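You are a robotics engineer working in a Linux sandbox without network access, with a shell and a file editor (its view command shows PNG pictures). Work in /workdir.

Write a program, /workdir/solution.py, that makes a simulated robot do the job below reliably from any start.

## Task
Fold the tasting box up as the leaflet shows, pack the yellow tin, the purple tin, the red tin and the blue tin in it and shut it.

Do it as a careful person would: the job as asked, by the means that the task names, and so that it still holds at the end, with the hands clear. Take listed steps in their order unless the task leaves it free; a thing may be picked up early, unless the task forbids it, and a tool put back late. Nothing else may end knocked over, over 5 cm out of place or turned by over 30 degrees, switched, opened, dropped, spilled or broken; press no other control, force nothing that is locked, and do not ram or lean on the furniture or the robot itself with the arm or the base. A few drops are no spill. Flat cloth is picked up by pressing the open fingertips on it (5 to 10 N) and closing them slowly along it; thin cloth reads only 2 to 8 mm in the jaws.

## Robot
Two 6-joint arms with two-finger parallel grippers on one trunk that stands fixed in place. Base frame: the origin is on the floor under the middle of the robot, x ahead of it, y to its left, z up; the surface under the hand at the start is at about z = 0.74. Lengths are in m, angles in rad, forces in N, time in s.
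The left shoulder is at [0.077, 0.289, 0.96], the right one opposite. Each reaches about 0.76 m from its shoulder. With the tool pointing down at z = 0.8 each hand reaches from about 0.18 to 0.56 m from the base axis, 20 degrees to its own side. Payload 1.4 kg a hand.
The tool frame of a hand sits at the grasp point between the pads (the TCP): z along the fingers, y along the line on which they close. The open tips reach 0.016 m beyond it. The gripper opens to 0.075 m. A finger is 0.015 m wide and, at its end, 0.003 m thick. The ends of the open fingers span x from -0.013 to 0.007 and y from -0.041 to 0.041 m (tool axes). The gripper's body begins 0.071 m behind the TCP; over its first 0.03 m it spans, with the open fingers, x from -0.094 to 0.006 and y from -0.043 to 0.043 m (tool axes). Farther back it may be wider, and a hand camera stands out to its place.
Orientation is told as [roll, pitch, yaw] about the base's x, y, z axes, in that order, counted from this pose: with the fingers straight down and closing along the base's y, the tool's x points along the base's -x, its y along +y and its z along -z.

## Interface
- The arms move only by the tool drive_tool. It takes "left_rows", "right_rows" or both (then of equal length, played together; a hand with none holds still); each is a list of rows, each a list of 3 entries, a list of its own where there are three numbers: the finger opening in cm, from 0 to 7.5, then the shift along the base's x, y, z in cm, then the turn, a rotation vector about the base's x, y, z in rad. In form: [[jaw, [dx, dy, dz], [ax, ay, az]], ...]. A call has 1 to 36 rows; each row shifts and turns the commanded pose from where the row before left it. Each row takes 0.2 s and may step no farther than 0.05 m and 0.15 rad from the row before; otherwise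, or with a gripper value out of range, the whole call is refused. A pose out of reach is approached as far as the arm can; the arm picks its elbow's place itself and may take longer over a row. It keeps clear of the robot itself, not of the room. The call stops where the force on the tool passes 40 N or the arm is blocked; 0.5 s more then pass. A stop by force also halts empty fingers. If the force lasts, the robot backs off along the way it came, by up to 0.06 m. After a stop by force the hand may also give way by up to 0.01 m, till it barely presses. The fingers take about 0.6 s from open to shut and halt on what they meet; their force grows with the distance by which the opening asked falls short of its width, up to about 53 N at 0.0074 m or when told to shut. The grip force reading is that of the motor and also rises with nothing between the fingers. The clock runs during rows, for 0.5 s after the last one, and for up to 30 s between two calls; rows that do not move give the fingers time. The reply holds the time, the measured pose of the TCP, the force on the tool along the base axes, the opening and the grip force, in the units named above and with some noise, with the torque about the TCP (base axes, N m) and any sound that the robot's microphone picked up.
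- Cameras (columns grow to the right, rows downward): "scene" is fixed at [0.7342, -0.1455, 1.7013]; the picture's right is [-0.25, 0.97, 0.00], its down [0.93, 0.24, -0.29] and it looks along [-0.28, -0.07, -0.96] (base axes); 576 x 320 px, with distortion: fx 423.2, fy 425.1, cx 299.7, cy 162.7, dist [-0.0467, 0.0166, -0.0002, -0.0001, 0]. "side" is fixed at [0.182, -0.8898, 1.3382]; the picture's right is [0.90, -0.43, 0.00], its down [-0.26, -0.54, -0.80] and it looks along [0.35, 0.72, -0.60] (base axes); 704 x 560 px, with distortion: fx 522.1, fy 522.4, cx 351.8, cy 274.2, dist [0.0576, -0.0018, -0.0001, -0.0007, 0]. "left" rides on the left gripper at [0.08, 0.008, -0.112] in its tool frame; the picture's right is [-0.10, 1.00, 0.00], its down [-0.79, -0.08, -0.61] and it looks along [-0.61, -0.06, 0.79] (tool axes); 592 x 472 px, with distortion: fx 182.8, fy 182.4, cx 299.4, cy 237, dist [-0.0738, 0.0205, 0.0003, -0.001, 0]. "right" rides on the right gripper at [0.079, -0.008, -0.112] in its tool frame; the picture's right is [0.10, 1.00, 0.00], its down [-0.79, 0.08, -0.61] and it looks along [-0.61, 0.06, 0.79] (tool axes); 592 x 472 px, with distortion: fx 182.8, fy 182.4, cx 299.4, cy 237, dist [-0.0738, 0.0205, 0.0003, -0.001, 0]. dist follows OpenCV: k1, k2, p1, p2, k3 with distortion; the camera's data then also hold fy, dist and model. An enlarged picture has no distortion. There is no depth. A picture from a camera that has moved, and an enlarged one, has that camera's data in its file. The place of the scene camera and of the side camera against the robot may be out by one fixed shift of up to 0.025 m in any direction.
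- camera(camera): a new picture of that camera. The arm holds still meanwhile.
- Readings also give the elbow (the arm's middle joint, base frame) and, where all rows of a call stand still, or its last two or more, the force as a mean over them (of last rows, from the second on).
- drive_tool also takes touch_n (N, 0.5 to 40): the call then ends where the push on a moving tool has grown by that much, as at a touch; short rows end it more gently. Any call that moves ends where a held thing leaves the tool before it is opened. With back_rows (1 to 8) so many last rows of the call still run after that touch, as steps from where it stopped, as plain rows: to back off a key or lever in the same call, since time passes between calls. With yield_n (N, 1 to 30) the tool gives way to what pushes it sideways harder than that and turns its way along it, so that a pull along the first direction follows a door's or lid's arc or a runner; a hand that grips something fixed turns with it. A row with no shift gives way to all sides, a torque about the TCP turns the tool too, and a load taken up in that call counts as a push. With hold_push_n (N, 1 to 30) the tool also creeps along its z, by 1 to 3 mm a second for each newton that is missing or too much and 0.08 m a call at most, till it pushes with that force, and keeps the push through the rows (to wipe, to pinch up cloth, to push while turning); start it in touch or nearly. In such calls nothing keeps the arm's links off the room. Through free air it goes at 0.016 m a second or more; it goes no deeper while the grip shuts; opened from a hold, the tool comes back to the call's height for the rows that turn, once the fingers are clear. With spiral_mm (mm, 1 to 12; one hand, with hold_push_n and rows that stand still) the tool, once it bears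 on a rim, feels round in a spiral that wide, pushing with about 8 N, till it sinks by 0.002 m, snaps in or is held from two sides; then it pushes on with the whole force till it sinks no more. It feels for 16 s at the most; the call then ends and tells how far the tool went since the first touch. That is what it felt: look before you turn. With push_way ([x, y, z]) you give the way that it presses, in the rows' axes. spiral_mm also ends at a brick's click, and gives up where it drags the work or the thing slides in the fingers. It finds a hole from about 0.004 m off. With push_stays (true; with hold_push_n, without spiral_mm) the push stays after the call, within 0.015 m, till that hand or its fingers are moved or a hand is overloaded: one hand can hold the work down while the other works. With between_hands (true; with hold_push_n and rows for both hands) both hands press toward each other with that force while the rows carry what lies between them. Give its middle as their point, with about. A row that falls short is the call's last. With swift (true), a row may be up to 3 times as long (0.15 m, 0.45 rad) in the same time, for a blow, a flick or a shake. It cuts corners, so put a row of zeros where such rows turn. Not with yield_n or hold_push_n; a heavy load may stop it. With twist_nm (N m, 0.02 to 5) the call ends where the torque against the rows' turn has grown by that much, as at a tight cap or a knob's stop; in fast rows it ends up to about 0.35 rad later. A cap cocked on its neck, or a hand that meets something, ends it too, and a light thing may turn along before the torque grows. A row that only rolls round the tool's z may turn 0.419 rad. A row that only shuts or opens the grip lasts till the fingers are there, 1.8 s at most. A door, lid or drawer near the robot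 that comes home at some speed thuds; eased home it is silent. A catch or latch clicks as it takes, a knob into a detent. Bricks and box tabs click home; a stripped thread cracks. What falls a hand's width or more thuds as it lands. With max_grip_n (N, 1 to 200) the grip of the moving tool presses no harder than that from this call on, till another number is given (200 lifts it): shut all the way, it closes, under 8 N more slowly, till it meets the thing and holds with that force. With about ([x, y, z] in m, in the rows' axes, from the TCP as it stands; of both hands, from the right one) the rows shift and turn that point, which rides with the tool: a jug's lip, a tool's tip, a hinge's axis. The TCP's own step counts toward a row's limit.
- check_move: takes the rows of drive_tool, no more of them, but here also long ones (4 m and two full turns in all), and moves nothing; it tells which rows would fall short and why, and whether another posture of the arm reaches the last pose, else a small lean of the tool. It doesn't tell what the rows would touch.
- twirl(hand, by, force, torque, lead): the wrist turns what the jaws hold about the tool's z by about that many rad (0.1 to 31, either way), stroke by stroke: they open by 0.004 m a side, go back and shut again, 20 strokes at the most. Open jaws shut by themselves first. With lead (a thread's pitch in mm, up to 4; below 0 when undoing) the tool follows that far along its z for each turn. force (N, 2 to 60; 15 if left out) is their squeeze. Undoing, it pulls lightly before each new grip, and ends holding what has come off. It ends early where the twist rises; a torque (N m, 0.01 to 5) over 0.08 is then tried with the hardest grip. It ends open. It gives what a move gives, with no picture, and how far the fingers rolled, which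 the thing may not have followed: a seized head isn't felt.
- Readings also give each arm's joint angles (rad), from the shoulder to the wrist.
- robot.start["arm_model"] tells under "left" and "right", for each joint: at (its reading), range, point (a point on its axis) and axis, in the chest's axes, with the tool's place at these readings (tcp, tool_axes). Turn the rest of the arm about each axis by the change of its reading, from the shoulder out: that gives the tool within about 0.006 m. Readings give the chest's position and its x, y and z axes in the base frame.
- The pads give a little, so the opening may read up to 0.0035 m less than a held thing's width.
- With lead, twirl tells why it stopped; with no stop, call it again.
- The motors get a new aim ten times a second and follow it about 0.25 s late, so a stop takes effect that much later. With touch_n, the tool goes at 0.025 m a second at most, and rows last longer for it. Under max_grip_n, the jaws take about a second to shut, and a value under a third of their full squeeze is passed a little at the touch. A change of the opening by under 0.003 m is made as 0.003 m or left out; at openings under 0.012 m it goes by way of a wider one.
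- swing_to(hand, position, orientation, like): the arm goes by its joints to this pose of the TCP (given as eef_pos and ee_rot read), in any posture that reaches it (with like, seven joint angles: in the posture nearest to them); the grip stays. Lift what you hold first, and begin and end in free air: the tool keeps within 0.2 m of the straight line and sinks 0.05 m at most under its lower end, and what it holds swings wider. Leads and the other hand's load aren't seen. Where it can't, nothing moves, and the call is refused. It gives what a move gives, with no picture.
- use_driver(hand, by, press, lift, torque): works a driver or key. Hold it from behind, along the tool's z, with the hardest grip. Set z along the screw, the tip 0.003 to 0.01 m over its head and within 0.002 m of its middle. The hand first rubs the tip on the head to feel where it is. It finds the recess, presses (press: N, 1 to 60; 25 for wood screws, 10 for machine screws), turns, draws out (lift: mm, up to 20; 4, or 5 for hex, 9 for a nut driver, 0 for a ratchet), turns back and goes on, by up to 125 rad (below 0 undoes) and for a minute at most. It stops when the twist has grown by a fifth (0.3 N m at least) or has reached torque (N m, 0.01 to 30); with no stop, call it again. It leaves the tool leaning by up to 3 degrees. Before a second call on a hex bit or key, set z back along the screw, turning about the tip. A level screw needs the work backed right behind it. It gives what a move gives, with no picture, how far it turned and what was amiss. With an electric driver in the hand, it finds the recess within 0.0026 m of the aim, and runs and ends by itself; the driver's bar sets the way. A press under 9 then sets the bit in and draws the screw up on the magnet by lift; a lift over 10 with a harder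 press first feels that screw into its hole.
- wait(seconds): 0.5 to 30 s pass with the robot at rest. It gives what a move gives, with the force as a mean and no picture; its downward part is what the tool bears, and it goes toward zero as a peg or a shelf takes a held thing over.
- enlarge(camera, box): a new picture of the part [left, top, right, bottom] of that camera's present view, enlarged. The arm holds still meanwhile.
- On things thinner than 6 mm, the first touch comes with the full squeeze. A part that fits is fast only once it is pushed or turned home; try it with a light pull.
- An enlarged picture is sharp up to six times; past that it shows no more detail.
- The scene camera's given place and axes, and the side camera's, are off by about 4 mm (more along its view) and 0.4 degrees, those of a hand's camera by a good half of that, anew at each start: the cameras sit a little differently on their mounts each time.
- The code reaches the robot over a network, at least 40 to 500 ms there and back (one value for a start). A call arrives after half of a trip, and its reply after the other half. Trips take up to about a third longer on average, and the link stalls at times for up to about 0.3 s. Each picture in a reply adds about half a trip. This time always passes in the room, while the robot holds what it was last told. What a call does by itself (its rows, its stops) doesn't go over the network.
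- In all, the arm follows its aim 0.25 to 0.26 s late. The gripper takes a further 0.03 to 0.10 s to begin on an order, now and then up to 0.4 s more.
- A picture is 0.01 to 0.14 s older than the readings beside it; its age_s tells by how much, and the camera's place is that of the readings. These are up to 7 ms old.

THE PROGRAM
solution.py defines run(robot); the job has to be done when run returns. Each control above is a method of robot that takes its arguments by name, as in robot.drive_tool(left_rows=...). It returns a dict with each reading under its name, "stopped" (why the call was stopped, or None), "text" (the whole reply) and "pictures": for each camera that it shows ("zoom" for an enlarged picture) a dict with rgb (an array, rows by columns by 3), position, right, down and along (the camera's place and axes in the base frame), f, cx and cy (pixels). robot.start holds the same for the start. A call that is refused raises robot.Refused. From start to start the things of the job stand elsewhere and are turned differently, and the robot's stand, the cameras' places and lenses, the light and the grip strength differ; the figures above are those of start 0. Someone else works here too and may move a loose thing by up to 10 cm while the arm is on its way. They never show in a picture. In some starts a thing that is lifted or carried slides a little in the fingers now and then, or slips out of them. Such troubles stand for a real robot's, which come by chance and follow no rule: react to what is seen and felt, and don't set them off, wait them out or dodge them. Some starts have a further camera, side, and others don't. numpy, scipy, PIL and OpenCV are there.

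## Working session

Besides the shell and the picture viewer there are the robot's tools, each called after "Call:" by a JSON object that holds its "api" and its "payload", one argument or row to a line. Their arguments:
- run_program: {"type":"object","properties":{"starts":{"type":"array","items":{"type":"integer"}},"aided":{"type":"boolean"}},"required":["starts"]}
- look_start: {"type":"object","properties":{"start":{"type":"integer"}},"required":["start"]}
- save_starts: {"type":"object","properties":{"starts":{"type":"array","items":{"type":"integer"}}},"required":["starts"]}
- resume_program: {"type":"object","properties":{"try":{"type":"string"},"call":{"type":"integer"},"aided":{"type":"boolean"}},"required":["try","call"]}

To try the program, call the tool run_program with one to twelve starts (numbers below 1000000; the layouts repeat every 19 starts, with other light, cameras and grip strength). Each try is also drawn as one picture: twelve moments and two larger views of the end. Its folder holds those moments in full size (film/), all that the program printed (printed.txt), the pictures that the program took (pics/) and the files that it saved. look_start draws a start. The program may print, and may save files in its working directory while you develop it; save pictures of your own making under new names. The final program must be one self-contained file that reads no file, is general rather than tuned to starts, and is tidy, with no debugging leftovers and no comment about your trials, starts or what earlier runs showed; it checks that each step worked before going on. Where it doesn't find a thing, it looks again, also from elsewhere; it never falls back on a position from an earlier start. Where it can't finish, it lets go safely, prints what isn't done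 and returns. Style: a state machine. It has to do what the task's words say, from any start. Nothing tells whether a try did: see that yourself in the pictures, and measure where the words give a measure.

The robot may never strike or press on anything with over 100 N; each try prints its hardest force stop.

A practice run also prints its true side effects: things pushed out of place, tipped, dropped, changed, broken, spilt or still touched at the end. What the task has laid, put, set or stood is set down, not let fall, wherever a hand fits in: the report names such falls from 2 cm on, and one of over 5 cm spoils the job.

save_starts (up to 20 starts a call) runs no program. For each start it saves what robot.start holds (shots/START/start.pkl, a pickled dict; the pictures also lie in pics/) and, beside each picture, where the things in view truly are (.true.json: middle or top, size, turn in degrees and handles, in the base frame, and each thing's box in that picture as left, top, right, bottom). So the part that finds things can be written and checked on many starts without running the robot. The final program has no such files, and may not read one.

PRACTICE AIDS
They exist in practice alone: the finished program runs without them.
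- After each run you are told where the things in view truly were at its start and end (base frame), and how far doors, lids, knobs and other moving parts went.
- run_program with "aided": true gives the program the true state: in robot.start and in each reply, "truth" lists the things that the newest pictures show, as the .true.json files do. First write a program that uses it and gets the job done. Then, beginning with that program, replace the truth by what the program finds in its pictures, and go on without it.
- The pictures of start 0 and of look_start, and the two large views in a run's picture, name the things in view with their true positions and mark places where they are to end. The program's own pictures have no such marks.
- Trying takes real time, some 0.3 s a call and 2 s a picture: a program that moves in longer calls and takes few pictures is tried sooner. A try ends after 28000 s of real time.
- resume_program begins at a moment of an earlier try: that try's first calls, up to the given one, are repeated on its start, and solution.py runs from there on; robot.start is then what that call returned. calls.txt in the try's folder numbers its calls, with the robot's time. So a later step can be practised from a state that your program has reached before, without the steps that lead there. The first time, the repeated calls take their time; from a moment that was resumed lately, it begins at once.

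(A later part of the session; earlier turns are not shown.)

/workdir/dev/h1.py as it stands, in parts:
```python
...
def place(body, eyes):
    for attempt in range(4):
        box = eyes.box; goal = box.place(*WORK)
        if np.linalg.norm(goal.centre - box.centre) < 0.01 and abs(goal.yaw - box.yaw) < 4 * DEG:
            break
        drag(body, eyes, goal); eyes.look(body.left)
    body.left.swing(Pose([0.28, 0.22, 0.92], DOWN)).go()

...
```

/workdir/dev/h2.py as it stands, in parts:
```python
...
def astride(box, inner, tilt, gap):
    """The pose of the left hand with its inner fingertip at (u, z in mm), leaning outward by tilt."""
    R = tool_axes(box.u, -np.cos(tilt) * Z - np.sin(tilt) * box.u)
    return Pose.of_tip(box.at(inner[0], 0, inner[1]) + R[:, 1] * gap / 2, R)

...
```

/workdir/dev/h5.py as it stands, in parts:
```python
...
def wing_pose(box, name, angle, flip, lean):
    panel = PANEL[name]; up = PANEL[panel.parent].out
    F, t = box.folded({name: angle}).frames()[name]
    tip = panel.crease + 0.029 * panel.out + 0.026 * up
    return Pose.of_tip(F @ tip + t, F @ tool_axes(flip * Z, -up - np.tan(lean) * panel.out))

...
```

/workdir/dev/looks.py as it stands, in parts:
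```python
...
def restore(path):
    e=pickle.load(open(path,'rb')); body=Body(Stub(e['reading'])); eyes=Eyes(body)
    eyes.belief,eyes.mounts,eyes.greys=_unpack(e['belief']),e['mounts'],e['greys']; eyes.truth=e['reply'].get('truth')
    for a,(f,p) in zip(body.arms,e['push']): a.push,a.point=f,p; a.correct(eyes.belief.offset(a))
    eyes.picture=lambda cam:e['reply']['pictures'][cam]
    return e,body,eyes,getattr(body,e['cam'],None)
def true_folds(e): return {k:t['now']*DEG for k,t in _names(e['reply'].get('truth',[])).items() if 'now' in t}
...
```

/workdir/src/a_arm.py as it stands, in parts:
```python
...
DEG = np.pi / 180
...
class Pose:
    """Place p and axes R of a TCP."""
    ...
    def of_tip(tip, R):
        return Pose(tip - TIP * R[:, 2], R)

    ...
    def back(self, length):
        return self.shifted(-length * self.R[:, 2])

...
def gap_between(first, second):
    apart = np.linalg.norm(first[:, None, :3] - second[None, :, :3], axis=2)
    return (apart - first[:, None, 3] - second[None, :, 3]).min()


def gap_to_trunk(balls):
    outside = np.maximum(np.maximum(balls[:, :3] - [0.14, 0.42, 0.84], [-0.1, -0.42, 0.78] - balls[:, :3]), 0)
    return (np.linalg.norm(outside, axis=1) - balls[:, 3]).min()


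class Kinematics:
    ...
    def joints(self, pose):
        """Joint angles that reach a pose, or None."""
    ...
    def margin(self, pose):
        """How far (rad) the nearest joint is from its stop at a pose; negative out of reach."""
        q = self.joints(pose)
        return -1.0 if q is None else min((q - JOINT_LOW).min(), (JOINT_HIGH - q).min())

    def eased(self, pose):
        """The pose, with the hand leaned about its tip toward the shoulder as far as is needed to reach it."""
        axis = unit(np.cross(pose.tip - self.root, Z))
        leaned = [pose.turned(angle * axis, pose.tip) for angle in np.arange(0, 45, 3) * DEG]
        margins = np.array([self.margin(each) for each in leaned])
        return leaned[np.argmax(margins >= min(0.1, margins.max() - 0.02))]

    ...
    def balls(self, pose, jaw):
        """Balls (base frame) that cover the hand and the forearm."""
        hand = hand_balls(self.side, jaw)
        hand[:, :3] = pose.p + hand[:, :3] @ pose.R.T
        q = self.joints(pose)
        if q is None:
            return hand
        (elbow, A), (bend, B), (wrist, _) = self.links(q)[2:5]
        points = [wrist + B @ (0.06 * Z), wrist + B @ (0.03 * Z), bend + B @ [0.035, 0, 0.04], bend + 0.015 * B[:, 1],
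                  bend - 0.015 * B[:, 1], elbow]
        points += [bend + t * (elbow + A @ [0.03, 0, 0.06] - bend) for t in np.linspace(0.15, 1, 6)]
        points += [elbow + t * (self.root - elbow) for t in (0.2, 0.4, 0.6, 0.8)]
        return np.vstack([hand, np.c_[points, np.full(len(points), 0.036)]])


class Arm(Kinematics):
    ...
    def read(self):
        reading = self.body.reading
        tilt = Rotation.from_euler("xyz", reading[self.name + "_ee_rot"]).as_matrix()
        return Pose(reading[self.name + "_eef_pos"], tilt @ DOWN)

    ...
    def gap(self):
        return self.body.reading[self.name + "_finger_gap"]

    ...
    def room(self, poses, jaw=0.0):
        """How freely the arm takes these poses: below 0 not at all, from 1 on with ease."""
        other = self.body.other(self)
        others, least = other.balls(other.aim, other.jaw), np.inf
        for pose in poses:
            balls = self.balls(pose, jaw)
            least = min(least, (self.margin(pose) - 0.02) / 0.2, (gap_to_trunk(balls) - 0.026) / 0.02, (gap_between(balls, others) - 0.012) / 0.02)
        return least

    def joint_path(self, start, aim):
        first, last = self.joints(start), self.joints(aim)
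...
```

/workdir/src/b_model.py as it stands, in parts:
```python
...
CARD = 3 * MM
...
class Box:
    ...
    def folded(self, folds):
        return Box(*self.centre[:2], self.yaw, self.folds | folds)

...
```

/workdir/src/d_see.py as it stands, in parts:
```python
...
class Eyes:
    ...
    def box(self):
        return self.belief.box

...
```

```bash
cd /workdir && cat dev/h3.py dev/h4.py dev/h5.py dev/dbg.py dev/main.py dev/b.sh dev/p.sh dev/dry.py dev/looks.py dev/res.py
```

```text
def tipz(L, box):
    p = L.now; t = p.tip - p.R[:, 1] * L.gap / 2 - box.centre
    return 'inner %.0f %.0f' % (t @ box.u / MM, t[2] / MM)
def front(body, eyes):
    L, R = body.arms; box = eyes.box
    for inner, tilt, gap, push in [((66, 89), 55, 50, (-2, -0.5)), ((43, 68), 42, 56, (-3, -3)), ((39, 53), 24, 52, (-3, -5)), ((42, 38), 8, 47, (-2, -6)), ((52, 23), 0, 36, (0, -6))]:
        L.to(astride(box, inner, tilt * DEG, gap * MM), jaw=gap * MM, push=push[0] * box.u + push[1] * Z, speed=0.04, spin=0.35)
    L.stay(0.6).go(); note(L, 'sweep', box, tipz(L, box)); angle(body, L, FRONT)
    for inner, tilt, gap, push in [((59, 19), 0, 26, (0, -3)), ((62, 18), 0, 21, (0, 0)), ((66, 18), -1, 17, (0, 2))]:
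        L.to(astride(box, inner, tilt * DEG, max(gap, 10) * MM), jaw=gap * MM, push=push[0] * box.u + push[1] * Z, rows=5).go(); note(L, 'shut', box, tipz(L, box))
        angle(body, L, FRONT)
    for grip, push in [(7, 0), (12, 0), (20, 0), (12, 15), (12, 25)]:
        L.to(astride(box, (72, 18), 0, 10 * MM), jaw=0, push=-push * Z, rows=8).go(max_grip_n=grip); note(L, 'shut', box, tipz(L, box))
        angle(body, L, FRONT)
    L.to(push=0).to(jaw=0.03, rows=4).go(max_grip_n=200); note(L, 'open', box)
    L.to(L.aim.back(0.05)).to(Pose.of_tip(box.at(130, 0, 110), leaning(box, L, 15 * DEG))).go()
    for n in FRONT.split(','): eyes.belief.expect(n, 90, 3)
    eyes.look(L); angle(body, L, FRONT)
def home(body, eyes):
    L, R = body.arms; box = eyes.box
    L.to(astride(box, (73, 70), 0, 0), jaw=0).to(astride(box, (73, 60), 0, 0), speed=0.05).go(max_grip_n=10)
    land(L, astride(box, (73, 54), 0, 0), 4); note(L, 'top', box, tipz(L, box)); angle(body, L, FRONT)
    for push in (10, 16, 22, 28, 34):
        L.to(push=-push * Z, rows=3).stay(0.4).go(); note(L, 'top', box, tipz(L, box)); print(body.reading['text'].split('\n')[-1][:100]); angle(body, L, FRONT)
    L.to(push=0).to(L.aim.back(0.03)).to(Pose.of_tip(box.at(130, 0, 110), leaning(box, L, 15 * DEG)), jaw=OPEN).go(max_grip_n=200)
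    for n in FRONT.split(','): eyes.belief.expect(n, 90, 1)
    eyes.look(L); angle(body, L, FRONT)
def gap_to_tins(balls, places):
    least = np.inf
    for place in places:
        beside = np.maximum(np.linalg.norm(balls[:, :2] - place[:2], axis=1) - TIN_RADIUS, 0)
        least = min(least, (np.hypot(beside, np.maximum(balls[:, 2] - place[2] - TIN_HEIGHT, 0)) - balls[:, 3]).min())
    return least

def tin_hold(arm, place, yaw, lean):
    """The pose of a hand round a tin; yaw counts from the arm's plane, and the hand leans back toward the arm."""
    ahead = heading(np.arctan2(*(place - arm.root)[1::-1]) + yaw)
    R = tool_axes(np.cross(Z, ahead), np.sin(lean) * ahead - np.cos(lean) * Z)
    return Pose.of_tip(place + 0.02 * Z + 0.009 * R[:, 2], R)

def best_hold(arm, eyes, colour, place, lean, jaw):
    others = [each for name, each in eyes.tins.items() if name != colour]
    def merit(yaw):
        pose = tin_hold(arm, place, yaw, lean); balls = arm.balls(pose, jaw)
        gap = min(gap_to_tins(balls, others), eyes.box.gap(balls))
        return min(1, arm.room([pose, pose.shifted(0.075 * Z)], jaw), gap / 0.012) - 0.05 * abs(yaw)
    return max((merit(yaw), yaw) for yaw in np.arange(-90, 91, 10) * DEG)

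def carry(body, eyes, colour, goal):
    L = body.left; box = eyes.box; narrow = 0.058
    def plan(lean):
        return best_hold(L, eyes, colour, eyes.tins[colour], lean, OPEN), best_hold(L, eyes, colour, goal(), lean, narrow), lean
    (m1, yaw), (m2, last), lean = max((plan(lean) for lean in np.arange(0, 51, 5) * DEG), key=lambda p: min(p[0][0], p[1][0]) - 0.3 * p[2])
    print(colour, eyes.tins[colour], 'merits %.1f %.1f yaws %.0f %.0f lean %.0f' % (m1, m2, yaw / DEG, last / DEG, lean / DEG))
    def grasp(): return tin_hold(L, eyes.tins[colour], yaw, lean)
    L.swing(grasp().shifted(0.075 * Z), jaw=OPEN).to(grasp().shifted(0.04 * Z)).stay(0.4).go(max_grip_n=200)
    print('   spotted', eyes.spot_tins(eyes.view(L), [colour]), [t['centre'] for t in getattr(eyes, 'truth', None) or [] if t['name'] == 'tin'])
    L.to(grasp().shifted(0.035 * Z), rows=2).to(grasp(), speed=0.05).go(); note(L, 'round')
    L.stay(1.2, jaw=0).go(max_grip_n=31); note(L, 'held')
    held = Pose(L.now.p + (L.aim.p - L.now.p) * [1, 1, 0], L.aim.R); low = (L.now.tip - grasp().tip)[2]
    def drop(): return tin_hold(L, goal(), last, lean).shifted(low * Z)
    L.by(0.07 * Z, speed=0.08).swing(drop().shifted(0.067 * Z)).stay(0.4).go(max_grip_n=31); note(L, 'over')
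    eyes.look(L)
    L.to(drop().shifted(0.06 * Z), rows=2).to(drop().shifted(0.009 * Z), speed=0.06).go(); note(L, 'low')
    land(L, drop(), 3); note(L, 'down')
    L.to(push=0, jaw=narrow, rows=3).by(0.075 * Z, speed=0.07).go(max_grip_n=200)
    eyes.tins[colour] = goal()

SPOTS = {'yellow': (-33, -33), 'purple': (-33, 33), 'red': (29, -33), 'blue': (29, 33)}
def pack(body, eyes):
    L, R = body.arms
    R.to(push=0).to(R.aim.back(0.02)).rise(0.08).swing(Pose([0.33, -0.3, 0.90], DOWN), jaw=OPEN); L.swing(Pose([0.25, 0.1, 0.9], DOWN)).go(max_grip_n=200)
    print(eyes.spot_tins(eyes.view(), TINS)); print(eyes.spot_tins(eyes.view(L), TINS))
    for colour, spot in SPOTS.items():
        carry(body, eyes, colour, lambda: eyes.box.at(*spot, 3))
    L.swing(Pose.of_tip(eyes.box.at(130, 0, 110), leaning(eyes.box, L, 15 * DEG))).go(); eyes.look(L)
LID = 'back wall,lid,tuck,left wing,right wing,left back ear,right back ear'
def hold_front(body, eyes):
    L = body.left
    L.to(astride(eyes.box, (63, 70), 0, 0.03), jaw=0.03).to(astride(eyes.box, (63, 39), 0, 0.03), speed=0.05).stay(1.2, jaw=0).go(max_grip_n=40)
    note(L, 'front'); L.to(L.aim.shifted((L.now.tip - L.aim.tip) * [1, 1, 0]), push=-10 * Z).go()

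def raise_lid(body, eyes):
    L, R = body.arms
    hold_front(body, eyes)
    lift_flap(eyes, R, 'tuck', 38 * DEG); box = eyes.box
    def under(angle, radius, lean=50):
        return Pose.of_tip(box.at(-81.5 - radius * np.cos(angle * DEG), 0, 1.5 + radius * np.sin(angle * DEG)), leaning(box, R, lean * DEG))
    R.swing(under(14, 270, 40), jaw=0).to(under(2.5, 261, 42), speed=0.08).go(max_grip_n=10)
    land(R, under(0, 260, 42), 2); note(R, 'down', box)
    R.to(under(0.2, 236, 45), push=-Z + box.u, speed=0.04)
    spiral = [(8, 224), (20, 222), (32, 218), (45, 208), (60, 190), (72, 150), (82, 105), (93, 70)]
    for a, r in spiral:
        R.to(under(a, r), push=crease_moment(0.9 * a * DEG) / (r * MM) * (np.sin(a * DEG) * box.u + np.cos(a * DEG) * Z), speed=0.07)
    R.stay(2.4).go(); note(R, 'up', box); angle(body, None, LID)
    for a, r in [(82, 105), (70, 150), (52, 200), (48, 280)]:
        R.to(under(a, r), push=0)
    R.to(R.eased(under(62, 310, 20)), jaw=OPEN).go(max_grip_n=200)
    eyes.belief.expect('back wall', 50, 8); eyes.belief.expect('lid', 18, 8); eyes.belief.expect('tuck', 15, 4); eyes.look(R)

def wing_pose(box, name, angle, flip, lean):
    panel = PANEL[name]; up = PANEL[panel.parent].out
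    F, t = box.folded({name: angle}).frames()[name]
    tip = panel.crease + 0.029 * panel.out + 0.026 * up
    return Pose.of_tip(F @ tip + t, F @ tool_axes(flip * Z, -up - np.tan(lean) * panel.out))

def wings(body, eyes):
    R = body.right; top = 157 * DEG
    for name in ('left wing', 'right wing'):
        for stroke in range(3):
            box = eyes.box; rest = box.folds[name]
            if rest > 88 * DEG:
                break
            def reach(way):
                first, flip, lean = way; last, least = rest, 1
                for a in np.linspace(first, top, 16):
                    pose = wing_pose(box, name, a, flip, lean)
                    merit = min(R.room([pose, pose.back(0.04)] if a == first else [pose], 0.02), 1 + box.gap(R.balls(pose, CARD), ['lid']) / 0.004)
                    if merit < 0.1:
                        break
                    last, least = a, min(least, merit)
                return last + 0.2 * least - 0.5 * (first - rest) - 0.1 * abs(lean - 12 * DEG), last, least
            way = max([(rest + f * DEG, flip, l * DEG) for f in (0, 15, 30) for l in (0, 12, 24, 36) for flip in (1, -1)], key=reach)
            _, last, least = reach(way); print(name, 'from %.0f flip %d lean %.0f to %.0f merit %.1f' % (way[0] / DEG, way[1], way[2] / DEG, last / DEG, least))
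            def start():
                return Pose.of_tip(wing_pose(eyes.box, name, eyes.box.folds[name], *way[1:]).tip, wing_pose(eyes.box, name, *way).R)
            R.swing(R.eased(start().back(0.10)), jaw=0.06).to(R.eased(start().back(0.045))).go(max_grip_n=200); eyes.look(R)
            R.to(R.eased(start().back(0.04))).to(start(), speed=0.06).go()
            R.to(wing_pose(eyes.box, name, *way), jaw=0, rows=6).go(max_grip_n=200); note(R, 'pinch')
            for a in np.linspace(way[0], last, int((last - way[0]) / (7 * DEG)) + 2)[1:]:
                R.to(wing_pose(eyes.box, name, a, *way[1:]), spin=9)
            R.stay(4).go(); note(R, 'top', box); angle(body, None, LID)
            rest = 0.65 * (last - 12 * DEG)
            for a in np.linspace(last, rest, 7)[1:]:
                R.to(wing_pose(eyes.box, name, a, *way[1:]), spin=0.7)
            R.stay(0.4, jaw=0.04).to(R.eased(R.aim.back(0.10))).go()
            eyes.belief.expect(name, rest / DEG, 8)
            for n in ('back wall', 'lid', 'tuck'): eyes.belief.expect(n, eyes.box.folds[n] / DEG, 3)
            eyes.look(R)

def tuck_pose(box):
    F, t = box.frames()['tuck']; panel = PANEL['tuck']
    return Pose.of_tip(F @ (panel.crease + 0.018 * panel.out) + t, F @ tool_axes(Z, -panel.out - 0.3 * Y))

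def tuck(body, eyes):
    L, R = body.arms; box = eyes.box
    L.to(push=0).stay(0.4, jaw=0.03).by(0.035 * Z).to(astride(box, (72, 62), 50 * DEG, 0), jaw=0).go(max_grip_n=10)
    land(L, astride(box, (72, 47), 50 * DEG, 0), 10); note(L, 'top', box)
    R.swing(R.eased(tuck_pose(eyes.box).back(0.07)), jaw=0.06).go(); eyes.look(R); box = eyes.box
    R.to(R.eased(tuck_pose(box).back(0.04))).to(tuck_pose(box), speed=0.06).stay(1.2, jaw=0).go(max_grip_n=40); note(R, 'pinch')
    names = ('back wall', 'lid', 'tuck'); first = np.array([box.folds[n] for n in names])
    top = np.array([first[0] - 14 * DEG, first[1] - 14 * DEG, 114 * DEG]); rest = np.array([first[0], first[1], 66 * DEG])
    def sweep_(a, b, n):
        for t in np.arange(1, n + 1) / n:
            R.to(tuck_pose(box.folded(dict(zip(names, a + t * (b - a))))), spin=0.5)
    sweep_(first, top, 12); R.stay(4).go(); note(R, 'top', box); angle(body, None, LID)
    sweep_(top, rest, 6); R.stay(0.4, jaw=0.04).to(R.eased(R.aim.back(0.045))).rise(0.04).swing(R.eased(Pose.of_tip(box.at(-230, 0, 270), leaning(box, R, 10 * DEG)))).go(max_grip_n=200)
    eyes.belief.expect('tuck', 66, 8)
    for n in ('back wall', 'lid'): eyes.belief.expect(n, eyes.box.folds[n] / DEG, 4)
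    eyes.look(R)

def shut(body, eyes):
    L, R = body.arms; box = eyes.box; gap = 0.07
    upper, lower = np.array([0, gap / 2, TIP]), np.array([0, -gap / 2, TIP])
    def behind(wall, lid, lean, off=0):
        R_ = leaning(box, R, lean * DEG)
        return Pose.of_tip(box.folded({'back wall': wall * DEG, 'lid': lid * DEG}).point('lid', -193.5, 0, -off) - R_[:, 1] * gap / 2, R_)
    wall, lid = box.folds['back wall'] / DEG, box.folds['lid'] / DEG
    R.to(R.eased(Pose.of_tip(box.at(-290, 0, 220), leaning(box, R, 40 * DEG))), jaw=gap).to(behind(wall, lid, 55, 50).back(0.03)).to(behind(wall, lid, 55, 8))
    for w, l, lean, push in [(65, 22, 52, (1.5, 0)), (80, 30, 50, (2.2, -0.8)), (88, 42, 43, (2, -1.6)), (90, 55, 37, (1.7, -2.5)), (90, 66, 33, (1.4, -3.2))]:
        R.to(behind(w, l, lean), push=push[0] * box.u + push[1] * Z, point=upper, speed=0.04)
    R.go(max_grip_n=200); note(R, 'lid', box); angle(body, None, LID)
    L.to(push=0).to(L.aim.back(0.04)).to(astride(box, (108, 104), 55 * DEG, 0)).go()
    eyes.belief.expect('back wall', 89, 2); eyes.belief.expect('lid', 66, 5); eyes.belief.expect('tuck', box.folds['tuck'] / DEG, 4); eyes.look(L); box = eyes.box
    def against(lid, tuck, off=0):
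        R_ = leaning(box, L, 55 * DEG)
        return Pose.of_tip(box.folded({'back wall': 90 * DEG, 'lid': lid * DEG, 'tuck': tuck * DEG}).point('tuck', -313.5, 0, -off), R_)
    lid, rest = box.folds['lid'] / DEG, box.folds['tuck'] / DEG
    L.to(against(lid, rest, 10)).to(against(lid, rest), speed=0.03)
    L.go()
    for l, t, push in [(69, 80, 3), (70, 94, 6), (71, 108, 9), (77, 104, 8)]:
        L.to(against(l, t), push=-push * box.u - 1.5 * Z, rows=5); R.to(push=0.85 * push * box.u - 3 * Z, point=(upper + 2 * lower) / 3, rows=5).go()
        note(L, 'tuck', box); note(R, 'back', box); angle(body, L, LID)
    R.to(behind(90, 78, 27), push=6 * box.u - 6 * Z, point=0.5 * upper + 0.5 * lower, rows=4).go()
    L.to(L.aim.back(0.012), push=0, rows=5).to(L.aim.back(0.03)); R.to(push=-6 * Z + box.u, point=upper, rows=5).go(); angle(body, L, LID)
    R.to(behind(90, 90, 15), push=-15 * Z, rows=10).go(); note(R, 'back', box); angle(body, L, LID)
    L.rise(0.03).to(astride(box, (58, 70), 25 * DEG, 0)).go(); land(L, astride(box, (58, 53), 25 * DEG, 0), 10); note(L, 'press', box); angle(body, L, LID)
    L.to(push=-25 * Z).stay(3).go(); note(L, 'press', box); angle(body, L, LID)
    for arm in body.arms: arm.to(push=0).to(arm.aim.back(0.03), speed=0.04).rise(0.06)
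    body.go(); angle(body, L, LID); body.robot.wait(seconds=10); angle(body, L, LID)

def sync(body, eyes): body.right.give_up()


# ---- development helpers
import pickle
np.set_printoptions(precision=3, suppress=True, linewidth=170)
_send = Body.send
def _loud_send(self, *a):
    out = _send(self, *a); r = self.reading
    if r['stopped'] or 'out of reach' in r['text']:
        print('STOP t%.0f' % r['t'], [l[:90] for l in r['text'].split('\n') if not l.startswith(('left_', 'right_', 't:', 'chest', 'left joints', 'right joints'))])
    return out
Body.send = _loud_send
_queue = Arm.queue
_warned = [0, np.zeros(3)]
def _loud_queue(self, aim, jaw, push, point):
    _queue(self, aim, jaw, push, point)
    o = self.body.other(self); A = self.balls(aim, max(jaw, min(self.gap, 0.02)))
    g = (self.margin(aim), gap_to_trunk(A), gap_between(A, o.balls(o.aim, o.jaw)))
    if (g[0] < 0.0 or g[1] < 0.025 or g[2] < 0.012) and _warned[0] < 12 and np.linalg.norm(aim.tip - _warned[1]) > 0.01:
        _warned[0] += 1; _warned[1] = aim.tip; print('!!', self.name, aim.tip, np.array(g), self.joints(aim))
Arm.queue = _loud_queue
LOG = []
def truth(body, cam='scene', tag='', zoom=None, say=True):
    if zoom is not None:
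        p = body.robot.start['pictures'].get(cam) or body.robot.camera(camera=cam)['pictures'][cam]
        q = np.array(zoom[0]) - p['position']; z = q @ p['along']; H, W = p['rgb'].shape[:2]
        x, y = p['cx'] + p['f'] * (q @ p['right']) / z, p['cy'] + p['f'] * (q @ p['down']) / z; w = p['f'] * zoom[1] / z
        r = body.robot.enlarge(camera=cam, box=[int(max(0, x - w * W / H)), int(max(0, y - w)), int(min(W, x + w * W / H)), int(min(H, y + w))])
    else:
        r = body.robot.camera(camera=cam)
    th = {t['name'].replace('tasting box ', ''): t for t in r['truth']}
    b = th.get('tasting box')
    if say: print('  TRUE', tag, 't%.0f' % body.reading['t'], b and (b['centre'], b['yaw'] - 90, b['tilt']), ' '.join('%s=%.0f' % (''.join(w[0] for w in k.split()), t['now']) for k, t in th.items() if 'now' in t and abs(t['now']) > 0.5))
    LOG.append(dict(tag=tag, cam=cam, reply=r, reading={k: v for k, v in body.reading.items() if k != 'pictures'}, push=[a.push for a in body.arms])); pickle.dump(LOG, open('log.pkl', 'wb'))
    return th, r['truth']
def true_box(things):
    t = [t for t in things if t['name'] == 'tasting box'][0]
    return Box(t['centre'][0], t['centre'][1], (t['yaw'] - 90) * DEG)
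def _short(k): return ''.join(w[0] for w in k.split())
def _pack(b): return dict(errors=b.errors.copy(), spread=b.spread.copy(), box=(*b.box.centre[:2], b.box.yaw, dict(b.box.folds)))
def _unpack(d):
    b = Belief(); b.errors, b.spread, b.box = d['errors'], d['spread'], Box(*d['box']); return b
def _picture(self, camera):
    r = self.body.robot.camera(camera=camera); self.truth = r.get('truth')
    LOG.append(0)
    pickle.dump(dict(cam=camera, reply=r, reading={k: v for k, v in self.body.reading.items() if k not in ('pictures', 'truth')}, push=[(a.push, a.point) for a in self.body.arms],
                     belief=_pack(self.belief), mounts=dict(self.mounts), greys=dict(self.greys)), open('look%03d.pkl' % (len(LOG) + BASE[0]), 'wb'))
    return r['pictures'][camera]
Eyes.picture = _picture
BASE = [0]; FIX = [True]
def _names(T): return {t['name'].replace('tasting box ', '').replace('lid wing', 'wing').replace('lid flap', 'tuck'): t for t in T or []}
def _report(self, arm, loose):
    b = self.box; th = _names(self.truth); t = th.get('tasting box')
    print('  look%d %s q%.2f' % (len(LOG) + BASE[0], arm.name[0] if arm else 's', self.share), '%.3f %.3f %.0f' % (*b.centre[:2], b.yaw / DEG), 'err %.0f %.0f %.0f tilt %.0f' % (*((b.centre - t['centre'])[:2] * 1000), wrap(b.yaw - (t['yaw'] - 90) * DEG) / DEG, t['tilt']) if t else '',
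          ' '.join('%s=%.0f~%.0f/%s' % (_short(k), b.folds[k] / DEG, self.belief.doubt(k) / DEG, '%.0f' % th[k]['now'] if k in th else '?') for k in b.folds if k != 'base' and (k in loose or k in th and abs(th[k]['now'] - b.folds[k] / DEG) > 4)))
_look = Eyes.look
def _loud_look(self, arm=None, *a, **k):
    loose = [n for n in NAMES if self.belief.doubt(n) > 4 * DEG]
    ok = _look(self, arm, *a, **k); _report(self, arm, loose)
    if FIX[0]:
        for n, t in _names(self.truth).items():
            if 'now' in t and n in NAMES and abs(t['now'] - self.box.folds[n] / DEG) > 4: self.belief.expect(n, t['now'], 1.5)
    return ok
Eyes.look = _loud_look
def save(name, body, eyes, **extra):
    d = dict(belief=_pack(eyes.belief), mounts=eyes.mounts, greys=eyes.greys, tins=eyes.tins, n=len(LOG) + BASE[0],
             arms=[(a.aim.p, a.aim.R, a.command.p, a.command.R, a.jaw, a.push, a.point, a.offset) for a in body.arms], reading={k: v for k, v in body.reading.items() if k not in ('pictures', 'truth')}, extra=extra)
    pickle.dump(d, open('save_%s.pkl' % name, 'wb')); print('SAVED', name, 't%.1f' % body.reading['t'])
def load(blob, body, eyes):
    import base64
    d = pickle.loads(base64.b64decode(blob)); BASE[0] = d['n']; body.reading = d['reading']
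    eyes.belief, eyes.mounts, eyes.greys = _unpack(d['belief']), d['mounts'], {k: g if np.ndim(g) else np.array([g, g ** 0.55, 1]) for k, g in d['greys'].items()}
    for a, (p, R, cp, cR, a.jaw, a.push, a.point, a.offset) in zip(body.arms, d['arms']): a.aim, a.command, a.sent = Pose(p, R), Pose(cp, cR), Pose(cp, cR)
    eyes.tins = d.get('tins', {})
    return d['extra']
def angle(body, arm, name):
    r = body.robot.camera(camera=arm.name if arm else 'scene')
    th = _names(r.get('truth'))
    print('      true', ' '.join('%s=%.1f' % (_short(k), th[k]['now']) for k in name.split(',') if k in th), 'tasting box' in th and (th['tasting box']['centre'], th['tasting box']['tilt'])); return th

RESUME = None
def run(robot):
    body = Body(robot); eyes = Eyes(body); todo = [globals()[n] for n in STEPS]
    if RESUME:
        load(RESUME[1], body, eyes); todo = todo[STEPS.index(RESUME[0]) + 1:]
    for step in todo:
        step(body, eyes); save(step.__name__, body, eyes)
#!/bin/bash
# b.sh "files" "steps" [RUN STEP]
cd /workdir; dev/mk.sh $1 dev/main.py; echo "STEPS='$2'.split()" >> solution.py
if [ -n "$3" ]; then python3 dev/res.py $3 $4; python3 dev/dry.py; fi
#!/bin/bash
# p.sh RUN [head lines] [width]
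cut -c1-${3:-150} /workdir/runs/$1*/printed.txt | head -${2:-200}
# runs the resumed solution without contact or vision: tells of poses out of reach and near collisions
import sys, pickle, numpy as np, runpy, io, contextlib, base64
from scipy.spatial.transform import Rotation as Ro
import os; os.makedirs('/tmp/dry',exist_ok=True); os.chdir('/tmp/dry')
g={}; exec(open('/workdir/solution.py').read(),g)
class Fake:
    class Refused(Exception): pass
    def __init__(s):
        s.start=pickle.loads(base64.b64decode(g['RESUME'][1]))['reading']; s.s=dict(s.start); s.n=0; s.p=0
    def drive_tool(s,left_rows=None,right_rows=None,**k):
        s.s=dict(s.s); s.n+=1; n=0
        for h,rows in(('left',left_rows),('right',right_rows)):
            if not rows: continue
            assert len(rows)<=36
            for j,d,a in rows: assert 0<=j<=7.5 and np.linalg.norm(d)<=5 and np.linalg.norm(a)<=0.15,(j,d,a)
            arm=getattr(B[0],h); q=arm.joints(arm.aim); P=arm.pose(q-arm.offset-g['JOINT_FLEX']*(arm.torques(q,arm.aim,g['HAND_WEIGHT'],g['HAND_MIDDLE'])-arm.torques(q,arm.aim,arm.push,arm.point)))
            s.s[h+'_eef_pos']=P.p.tolist(); s.s[h+'_ee_rot']=Ro.from_matrix(P.R@g['DOWN']).as_euler('xyz').tolist(); s.s[h+'_finger_gap']=max(j/100,0.047 if k.get('max_grip_n')==31 else 0.003); s.s[h+'_grip_force']=10; n=len(rows)
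        s.s['t']+=0.2*n+0.5; s.s['text']=''
        return s.s
    def camera(s,camera): s.p+=1; return s.s
    def wait(s,seconds): return s.s
B=[]; _i=g['Body'].__init__
def init(self,r): B.append(self); _i(self,r)
g['Body'].__init__=init
def look(self,*a,**k): f.p+=1; return True
g['Eyes'].look=look; g['Eyes'].view=lambda s,a=None:look(s); g['Eyes'].spot_tins=lambda s,v,c,l=0:{k:s.tins.setdefault(k,np.array(dict(yellow=(.63,.222,.74),purple=(.432,.213,.74),red=(.398,.382,.74),blue=(.54,.317,.74))[k])) for k in c}
f=Fake(); o=io.StringIO()
try:
    with contextlib.redirect_stdout(o): g['run'](f)
finally:
    L=[l for l in o.getvalue().split('\n') if not l.startswith(('close','down','roll','drawn','   lag','      true'))]; print('\n'.join(L[:30])); print('dry: calls',f.n,'pics',f.p,'t',round(f.s['t']))
# looks.py RUN cols width n n n: replays logged looks (suffix t: with the true folds)
import sys, json, glob, pickle, time
src=''.join(open('/workdir/'+f).read() for f in('src/a_arm.py','src/b_model.py','src/c_box.py','src/d_see.py','dev/dbg.py'))
exec(src); exec(open('/workdir/dev/vlib.py').read().split('\n',2)[2])
def restore(path):
    e=pickle.load(open(path,'rb')); body=Body(Stub(e['reading'])); eyes=Eyes(body)
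    eyes.belief,eyes.mounts,eyes.greys=_unpack(e['belief']),e['mounts'],e['greys']; eyes.truth=e['reply'].get('truth')
    for a,(f,p) in zip(body.arms,e['push']): a.push,a.point=f,p; a.correct(eyes.belief.offset(a))
    eyes.picture=lambda cam:e['reply']['pictures'][cam]
    return e,body,eyes,getattr(body,e['cam'],None)
def true_folds(e): return {k:t['now']*DEG for k,t in _names(e['reply'].get('truth',[])).items() if 'now' in t}
if __name__=='__main__':
    d=glob.glob(f'/workdir/runs/{sys.argv[1]}*')[0]; ims=[]
    for n in sys.argv[4:]:
        e,body,eyes,arm=restore(f'{d}/look{int(n.rstrip("tr")):03d}.pkl')
        if n.endswith('t'):
            for k,a in true_folds(e).items(): eyes.belief.expect(k,a/DEG,0.3)
        t0=time.time(); eyes.look(arm); v=eyes.seen; print('   %.1f s'%(time.time()-t0))
        if n.endswith('r'): DEBUG.clear()
        v.rgb=v.rgb*min(1.6,150/np.median(v.rgb[...,0])); im=draw(v)[:760 if arm else 640]; cv2.putText(im,n,(10,40),0,1.2,(0,255,255),2); ims.append(im)
    tile(ims,int(sys.argv[2]),w=int(sys.argv[3]))
# res.py RUN NAME: appends the saved state to solution.py and tells the call number to resume from
import sys,glob,pickle,base64,re
d=glob.glob(f'/workdir/runs/{sys.argv[1]}*')[0]; raw=open(f'{d}/save_{sys.argv[2]}.pkl','rb').read()
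open('/workdir/solution.py','a').write(f'\nRESUME=({sys.argv[2]!r},{base64.b64encode(raw)!r})\n')
t=pickle.loads(raw)['reading']['t']; L=open(d+'/calls.txt').read().split('\n'); print(d,t)
for i,l in enumerate(L):
    m=re.findall(r'\d+\.\d+',l)
    if m and -0.3<float(m[0])-t<2.5: print(l[:100])
```

```bash
cd /workdir && ls runs | tail -20 && ls runs/048_start7 runs/048_start7/film runs/048_start7/pics && cat runs/048_start7/printed.txt | cut -c1-260
```

```text
029_start7
030_start7
031_start7
032_start7
033_start7
034_start7
035_start7
036_start7
037_start7
038_start7
039_start7
040_start7
041_start7
042_start7
043_start7
044_start7
045_start7
046_start7
047_start7
048_start7
runs/048_start7:
calls.txt
film
film.png
look038.pkl
look039.pkl
look040.pkl
look041.pkl
look042.pkl
look043.pkl
look044.pkl
look045.pkl
look046.pkl
pics
printed.txt
save_raise_lid.pkl
save_sync.pkl
solution.py

runs/048_start7/film:
00_446s.png
01_471s.png
02_471s.png
03_488s.png
04_488s.png
05_511s.png
06_511s.png
07_537s.png
08_537s.png
09_558s.png
10_558s.png
11_572s.png

runs/048_start7/pics:
261_left.json
261_left.png
265_right.json
265_right.png
274_right.json
274_right.png
279_scene.json
279_scene.png
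281_right.json
281_right.png
283_right.json
283_right.png
288_scene.json
288_scene.png
290_right.json
290_right.png
292_right.json
292_right.png
296_scene.json
296_scene.png
298_right.json
298_right.png
300_right.json
300_right.png
304_scene.json
304_scene.png
306_right.json
306_right.png
SAVED sync t445.9
front  t450 g 8.9 Fg 37 push [0. 0. 0.] F [ 1. -0.  1.] off [ 1. -1.  2.] 
  look38 r q0.89 0.356 -0.081 84 err -7 1 -0 tilt 0 
down   t458 a 16.7 z 2.1 psi -2.3 g 70.2 Fg 0 F -4 25
roll   t468 a -1.5 z 5.0 psi 39.7 g 37.8 Fg 16 F 3 20
  look39 r q0.92 0.357 -0.082 84 err -6 1 -0 tilt 0 t=22~2/19
down   t477 g 5.4 Fg 0 push [ 0.  0. -2.] F [1. 2. 5.] off [-3. -2.  3.] 
up     t488 g 0.0 Fg 17 push [ 3.7  0.  -0.2] F [-1. -2.  2.] off [ 7. -1. 11.] 
      true bw=25.4 l=107.8 t=20.7 lw=0.1 lbe=85.3 rbe=84.7 ([0.363, -0.083, 0.741], 0)
!! right [ 0.327 -0.349  0.95 ] [-0.042  0.131  0.288] [-0.576  0.486  1.571  1.577  0.753 -0.666]
  look40 r q0.59 0.357 -0.080 84 err -6 3 -0 tilt 0 bw=90~2/13 l=135~3/57 t=15~4/21
SAVED raise_lid t492.6
left wing from 0 flip 1 lean 0 to 126 merit 0.5
  look41 r q0.83 0.355 -0.080 84 err -8 3 -0 tilt 0 
pinch  t502 g 2.2 Fg 54 push [0. 0. 0.] F [1. 1. 1.] off [ 1. -2.  2.] 
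top    t511 g 2.2 Fg 54 push [0. 0. 0.] F [ 1. -2.  0.] off [-1. -1. -1.] 
      true l=60.9 t=3.8 lw=124.5 ([0.363, -0.083, 0.741], 0)
  look42 r q0.82 0.355 -0.082 84 err -7 1 -0 tilt 0 t=26~2/12 lw=75~1/72
left wing from 75 flip -1 lean 24 to 152 merit 0.3
  look43 r q0.84 0.355 -0.080 84 err -7 3 -0 tilt 0 
pinch  t530 g 2.2 Fg 54 push [0. 0. 0.] F [1. 0. 2.] off [ 1. -2.  2.] 
top    t536 g 1.9 Fg 54 push [0. 0. 0.] F [ 0. -1. -0.] off [-1. -0. -1.] 
      true l=57.2 t=-20.2 lw=148.3 rw=0.0 lbe=85.3 ([0.364, -0.084, 0.741], 0)
  look44 r q0.77 0.357 -0.081 84 err -6 3 -0 tilt 0 t=7~2/-3 lw=88~1/86
left wing from 88 flip -1 lean 36 to 157 merit 0.5
  look45 r q0.67 0.357 -0.081 84 err -6 3 -0 tilt 0 
pinch  t551 g 2.2 Fg 54 push [0. 0. 0.] F [-0.  0.  1.] off [-0. -1.  1.] 
top    t558 g 2.2 Fg 54 push [0. 0. 0.] F [-0. -2.  0.] off [-2.  3. -3.] 
      true l=60.0 t=-17.7 lw=155.9 rw=0.0 lbe=85.3 ([0.363, -0.085, 0.741], 0)
  look46 r q0.85 0.357 -0.081 84 err -5 4 -0 tilt 0 lw=109~1/92
right wing from 30 flip -1 lean 24 to 157 merit 1.0
STOP t571 ['stops so far: 1', "stopped in row 34 (right hand): the arm was blocked (arm near the robot's body); the comma"]
Traceback (most recent call last):
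  File "solution.py", line 1506, in run
    step(body, eyes); save(step.__name__, body, eyes)
    ~~~~^^^^^^^^^^^^
  File "solution.py", line 1433, in wings
    R.swing(R.eased(start().back(0.10)), jaw=0.06).to(R.eased(start().back(0.045))).go(max_grip_n=200); eyes.look(R)
    ~~~~~~~~~~~~~~~~~~~~~~~~~~~~~~~~~~~~~~~~~~~~~~~~~~~~~~~~~~~~~~~~~~~~~~~~~~~~~~~~~~^^^^^^^^^^^^^^^^
  File "solution.py", line 319, in go
    self.body.go(**options)
    ~~~~~~~~~~~~^^^^^^^^^^^
  File "solution.py", line 368, in go
    raise Trouble(stop or "a pose was out of reach")
<run_path>.Trouble: stopped in row 34 (right hand): the arm was blocked (arm near the robot's body); the commanded pose is now the measured one
```

View /workdir/runs/048_start7/film.png

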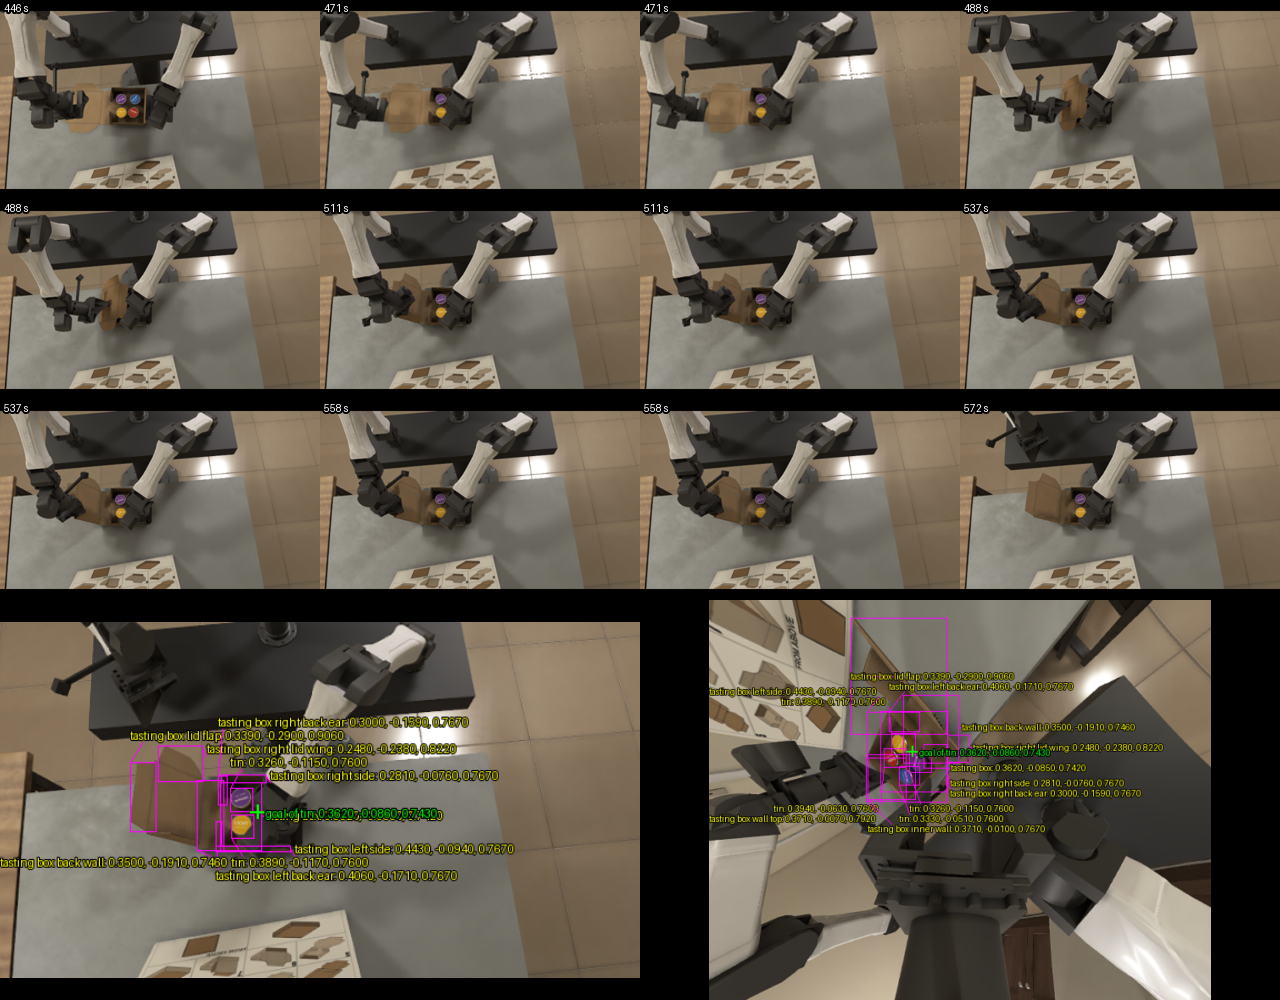

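```bash
cd /workdir && cat dev/mont.py dev/mk.sh dev/vlib.py; ls start0/pics shots/7 shots/7/pics; cat runs/048_start7/calls.txt | sed -n 255,285p | cut -c1-200
```

```text
import sys, glob, cv2, numpy as np
# usage: mont.py out cols width files...
out=sys.argv[1]; cols=int(sys.argv[2]); W=int(sys.argv[3]); fs=sys.argv[4:]
ims=[]
for f in fs:
    im=cv2.imread(f); im=cv2.resize(im,(W,int(im.shape[0]*W/im.shape[1])),interpolation=cv2.INTER_AREA if W<im.shape[1] else cv2.INTER_CUBIC)
    im=(255*(im/255.)**0.7).astype(np.uint8)
    cv2.putText(im,f.split('/')[-1][:-4],(3,14),0,0.5,(0,255,255),1); ims.append(im)
H=max(i.shape[0] for i in ims)
ims=[np.vstack([i,np.zeros((H-i.shape[0],W,3),np.uint8)]) for i in ims]
while len(ims)%cols: ims.append(ims[0]*0)
cv2.imwrite(out,np.vstack([np.hstack(ims[i:i+cols]) for i in range(0,len(ims),cols)]))
#!/bin/bash
cd /workdir; cat src/a_arm.py src/b_model.py src/c_box.py src/d_see.py dev/dbg.py "$@" > solution.py
import sys, json, glob, pickle, time
exec(''.join(open('/workdir/src/'+f).read() for f in('a_arm.py','b_model.py','d_see.py')))
np.set_printoptions(precision=3, suppress=True, linewidth=170)
def things(n):
    th={}
    for f in glob.glob(f'shots/{n}/pics/*.true.json'):
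        for t in json.load(open(f))['things']: th[t['name'],str(t.get('centre'))]=t
    return list(th.values())
def exact_box(T):
    th={t['name'].replace('tasting box ','').replace('lid wing','wing').replace('lid flap','tuck'):t for t in T}
    b=th['tasting box']; box=Box(b['centre'][0],b['centre'][1],(b['yaw']-90)*DEG,{k:t['now']*DEG for k,t in th.items() if 'now' in t})
    loc={'right side':(0,106.5),'left side':(0,-106.5),'front wall':(106.5,0),'back wall':(-106.5,0),'lid':(-208,0),'wall top':(135,0)}
    def res(x):
        B=box.place(*x); r=[(B.centre[:2]-b['centre'][:2])/0.0003,[(x[2]-box.yaw)/(0.3*DEG)]]
        r+=[(B.point(k,*p)[:2]-th[k]['centre'][:2])/0.0003 for k,p in loc.items() if k in th]
        return np.concatenate(r)
    return box.place(*least_squares(res,[*box.centre[:2],box.yaw],x_scale=0.01).x)
def draw(view,S=2):
    im=cv2.resize(np.clip(view.rgb,0,255).astype(np.uint8)[:,:,::-1],None,fx=S,fy=S,interpolation=cv2.INTER_CUBIC).copy()
    bl=cv2.resize(view.blocked,None,fx=S,fy=S,interpolation=cv2.INTER_NEAREST); cs,_=cv2.findContours(bl,cv2.RETR_LIST,cv2.CHAIN_APPROX_NONE); cv2.drawContours(im,cs,-1,(255,120,0),1)
    if DEBUG:
        rims,off,tr,found,_=DEBUG
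        for p,f,o in zip(rims.pixels,found,rims.outline):
            cv2.circle(im,tuple(np.round(((p+0.5)*S-0.5)*16).astype(int)),16,((0,255,0) if o else (255,255,0)) if f else ((0,0,255) if o else (255,0,255)),-1,cv2.LINE_AA,4)
    return im
def tile(ims,cols,path='dev/m.png',w=None):
    if w: ims=[cv2.resize(i,(w,int(i.shape[0]*w/i.shape[1])),interpolation=cv2.INTER_AREA) for i in ims]
    H=max(i.shape[0] for i in ims); W=max(i.shape[1] for i in ims)
    ims=[np.pad(i,((0,H-i.shape[0]),(0,W-i.shape[1]),(0,0))) for i in ims]; ims+=[ims[0]*0]*(-len(ims)%cols)
    cv2.imwrite(path,np.vstack([np.hstack(ims[i:i+cols]) for i in range(0,len(ims),cols)]))
def readpose(d,h): return Pose(d[h+'_eef_pos'],Rotation.from_euler('xyz',d[h+'_ee_rot']).as_matrix()@DOWN)
KIN={'left':Kinematics(1),'right':Kinematics(-1)}
def table_grey(view,box):
    a=np.linspace(0,2*np.pi,200); P=np.array([box.at(-60+300*np.cos(t),170*np.sin(t)) for t in a]); px=view.project(P); c=sample(view.rgb,px)[view.shows(px)]
    return np.percentile(c[:,0]/c[:,2],30)
class Stub:
    def __init__(s,d): s.start=d
def set_reading(body,d):
    body.reading=d
    for a in body.arms: a.give_up()
shots/7:
pics
start.pkl

shots/7/pics:
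000_left.json
000_left.png
000_left.true.json
000_right.json
000_right.png
000_right.true.json
000_scene.json
000_scene.png
000_scene.true.json
000_side.json
000_side.png
000_side.true.json

start0/pics:
000_left.json
000_left.png
000_right.json
000_right.png
000_scene.json
000_scene.png
000_side.json
000_side.png
255 571.4 s drive_tool
```

```bash
cd /workdir && python3 - <<'E'
import re
s=open('src/a_arm.py').read()
s=s.replace('''        points += [elbow + t * (self.root - elbow) for t in (0.2, 0.4, 0.6, 0.8)]
        return np.vstack([hand, np.c_[points, np.full(len(points), 0.036)]])
''','''        points += [elbow + t * (self.root - elbow) for t in (0.2, 0.4, 0.6, 0.8, 1.0)] + [self.root - 0.05 * Z, self.root - 0.1 * Z]
        return np.vstack([hand, np.c_[points, np.full(len(points), 0.036)]])
''')
s=s.replace('''            balls = self.balls(pose, jaw)
            least = min(least, (self.margin(pose) - 0.02) / 0.2, (gap_to_trunk(balls) - 0.026) / 0.02, (gap_between(balls, others) - 0.012) / 0.02)
''','''            balls = self.balls(pose, jaw)
            hand, shoulder = balls[:-17], balls[-5:]
            least = min(least, (self.margin(pose) - 0.02) / 0.2, (gap_to_trunk(hand) - 0.026) / 0.02,
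                        (gap_between(hand, shoulder) - 0.045) / 0.02, (gap_between(balls, others) - 0.012) / 0.02)
''')
open('src/a_arm.py','w').write(s)
s=open('dev/dbg.py').read()
s=s.replace("g = (self.margin(aim), gap_to_trunk(A), gap_between(A, o.balls(o.aim, o.jaw)))","g = (self.margin(aim), min(gap_to_trunk(A[:-17]), gap_between(A[:-17], A[-5:]) - 0.015), gap_between(A, o.balls(o.aim, o.jaw)))")
open('dev/dbg.py','w').write(s)
E
cat > dev/w1.py <<'E'
import sys,pickle,time
exec(open('/workdir/dev/looks.py').read().split("if __name__")[0])
for f in ('h1','h2','h5'): exec(open(f'/workdir/dev/{f}.py').read())
e,body,eyes,arm=restore('/workdir/runs/048_start7/look046.pkl')
L,R=body.arms; box=eyes.box.folded(true_folds(e))
p=R.eased(Pose.of_tip(wing_pose(box,'right wing',0,-1,24*DEG).tip,wing_pose(box,'right wing',30*DEG,-1,24*DEG).R).back(0.10))
b=R.balls(p,0.06); print(p.tip,R.joints(p),gap_between(b[:-17],b[-5:]),gap_to_trunk(b[:-17]))
for x,y,yaw,bw,lid in [(.35,.06,88,15,60),(.35,.06,75,15,60),(.35,.12,88,15,60),(.35,.06,88,20,70),(.35,.06,75,20,70),(.35,.12,88,20,70),(.35,.12,78,20,70),(.42,.08,80,20,70),(.30,.1,82,20,70)]:
    B=box.place(x,y,yaw*DEG).folded({'back wall':bw*DEG,'lid':lid*DEG,'tuck':0})
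    L.aim=astride(B,(63,39),0,0.03); L.jaw=0.01
    print(x,y,yaw,bw,lid)
    for name in ('left wing','right wing'):
        out=[]
        for lean in (0,12,24,36):
            for flip in (1,-1):
                A=np.arange(0,166,5); ok=np.array([R.room([wing_pose(B,name,a*DEG,flip,lean*DEG)],0.02)>0.1 for a in A])
                g=B.gap(R.balls(wing_pose(B,name,157*DEG,flip,lean*DEG),CARD),['tuck'])
                runs=np.flatnonzero(np.diff(np.r_[0,ok,0])).reshape(-1,2)
                out.append('%d%s:'%(lean,'+' if flip>0 else '-')+','.join('%d-%d'%(A[a],A[b-1]) for a,b in runs))
        print('   ',name[0],' '.join(out))
E
python3 dev/w1.py
```

```text
[ 0.194 -0.269  0.944] [ 0.692 -1.128  2.542  1.312 -0.1   -1.756] 0.004152530963984956 0.09707915888374677
0.35 0.06 88 15 60
    l 0+:0-150 0-:90-165 12+:55-155 12-:95-165 24+:90-160 24-:100-165 36+:130-160 36-:105-165
    r 0+:0-75 0-:10-165 12+:0-70 12-:5-165 24+:0-60 24-:0-165 36+:0-50 36-:5-95
0.35 0.06 75 15 60
    l 0+:0-165 0-:105-165 12+:0-165 12-:110-165 24+:0-0,80-100,120-165 24-:115-165 36+:130-165 36-:125-165
    r 0+:0-50 0-:0-165 12+:0-45 12-:0-165 24+:0-35 24-:0-165 36+:0-25 36-:5-90,135-165
0.35 0.12 88 15 60
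    l 0+:0-155 0-:100-165 12+:80-160 12-:100-165 24+:105-165 24-:110-165 36+:130-165 36-:115-165
    r 0+:0-65 0-:5-165 12+:0-60 12-:0-165 24+:0-50 24-:0-165 36+:0-45 36-:5-80
0.35 0.06 88 20 70
    l 0+:0-10,55-155 0-:100-165 12+:150-160 12-:105-165 24+:150-165 24-:110-165 36+:145-165 36-:145-165
    r 0+:0-65 0-:5-165 12+:0-60 12-:0-90,145-165 24+:0-50 24-:0-85 36+:0-40 36-:0-60
0.35 0.06 75 20 70
    l 0+:0-165 0-:115-165 12+:150-165 12-:120-165 24+:150-165 24-:125-165 36+:140-165 36-:150-165
    r 0+:0-45 0-:0-165 12+:0-40 12-:0-85,150-165 24+:0-30 24-:0-65,155-165 36+:0-20 36-:0-45
0.35 0.12 88 20 70
    l 0+:110-160 0-:105-165 12+:150-165 12-:110-165 24+:150-165 24-:125-165 36+:145-165 36-:145-165
    r 0+:0-60 0-:0-165 12+:0-55 12-:0-90,150-165 24+:0-45 24-:0-60 36+:0-35 36-:0-45
0.35 0.12 78 20 70
    l 0+:0-10,90-105,130-165 0-:115-165 12+:150-165 12-:120-165 24+:150-165 24-:130-165 36+:140-165 36-:150-165
    r 0+:0-45 0-:0-165 12+:0-40 12-:0-80,155-165 24+:0-30 24-:0-45 36+:0-25 36-:0-30
0.42 0.08 80 20 70
    l 0+:120-160 0-:105-165 12+:150-165 12-:120-165 24+:150-165 24-:130-165 36+:145-165 36-:145-165
    r 0+:0-60 0-:0-165 12+:0-55 12-:0-75,165-165 24+:0-45 24-:0-55 36+:0-40 36-:0-45
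0.3 0.1 82 20 70
    l 0+:0-165 0-:115-165 12+:150-165 12-:120-165 24+:150-165 24-:125-165 36+:140-165 36-:150-165
    r 0+:0-45 0-:0-165 12+:0-40 12-:0-95,155-165 24+:0-30 24-:0-60,155-165 36+:0-20 36-:0-40
```

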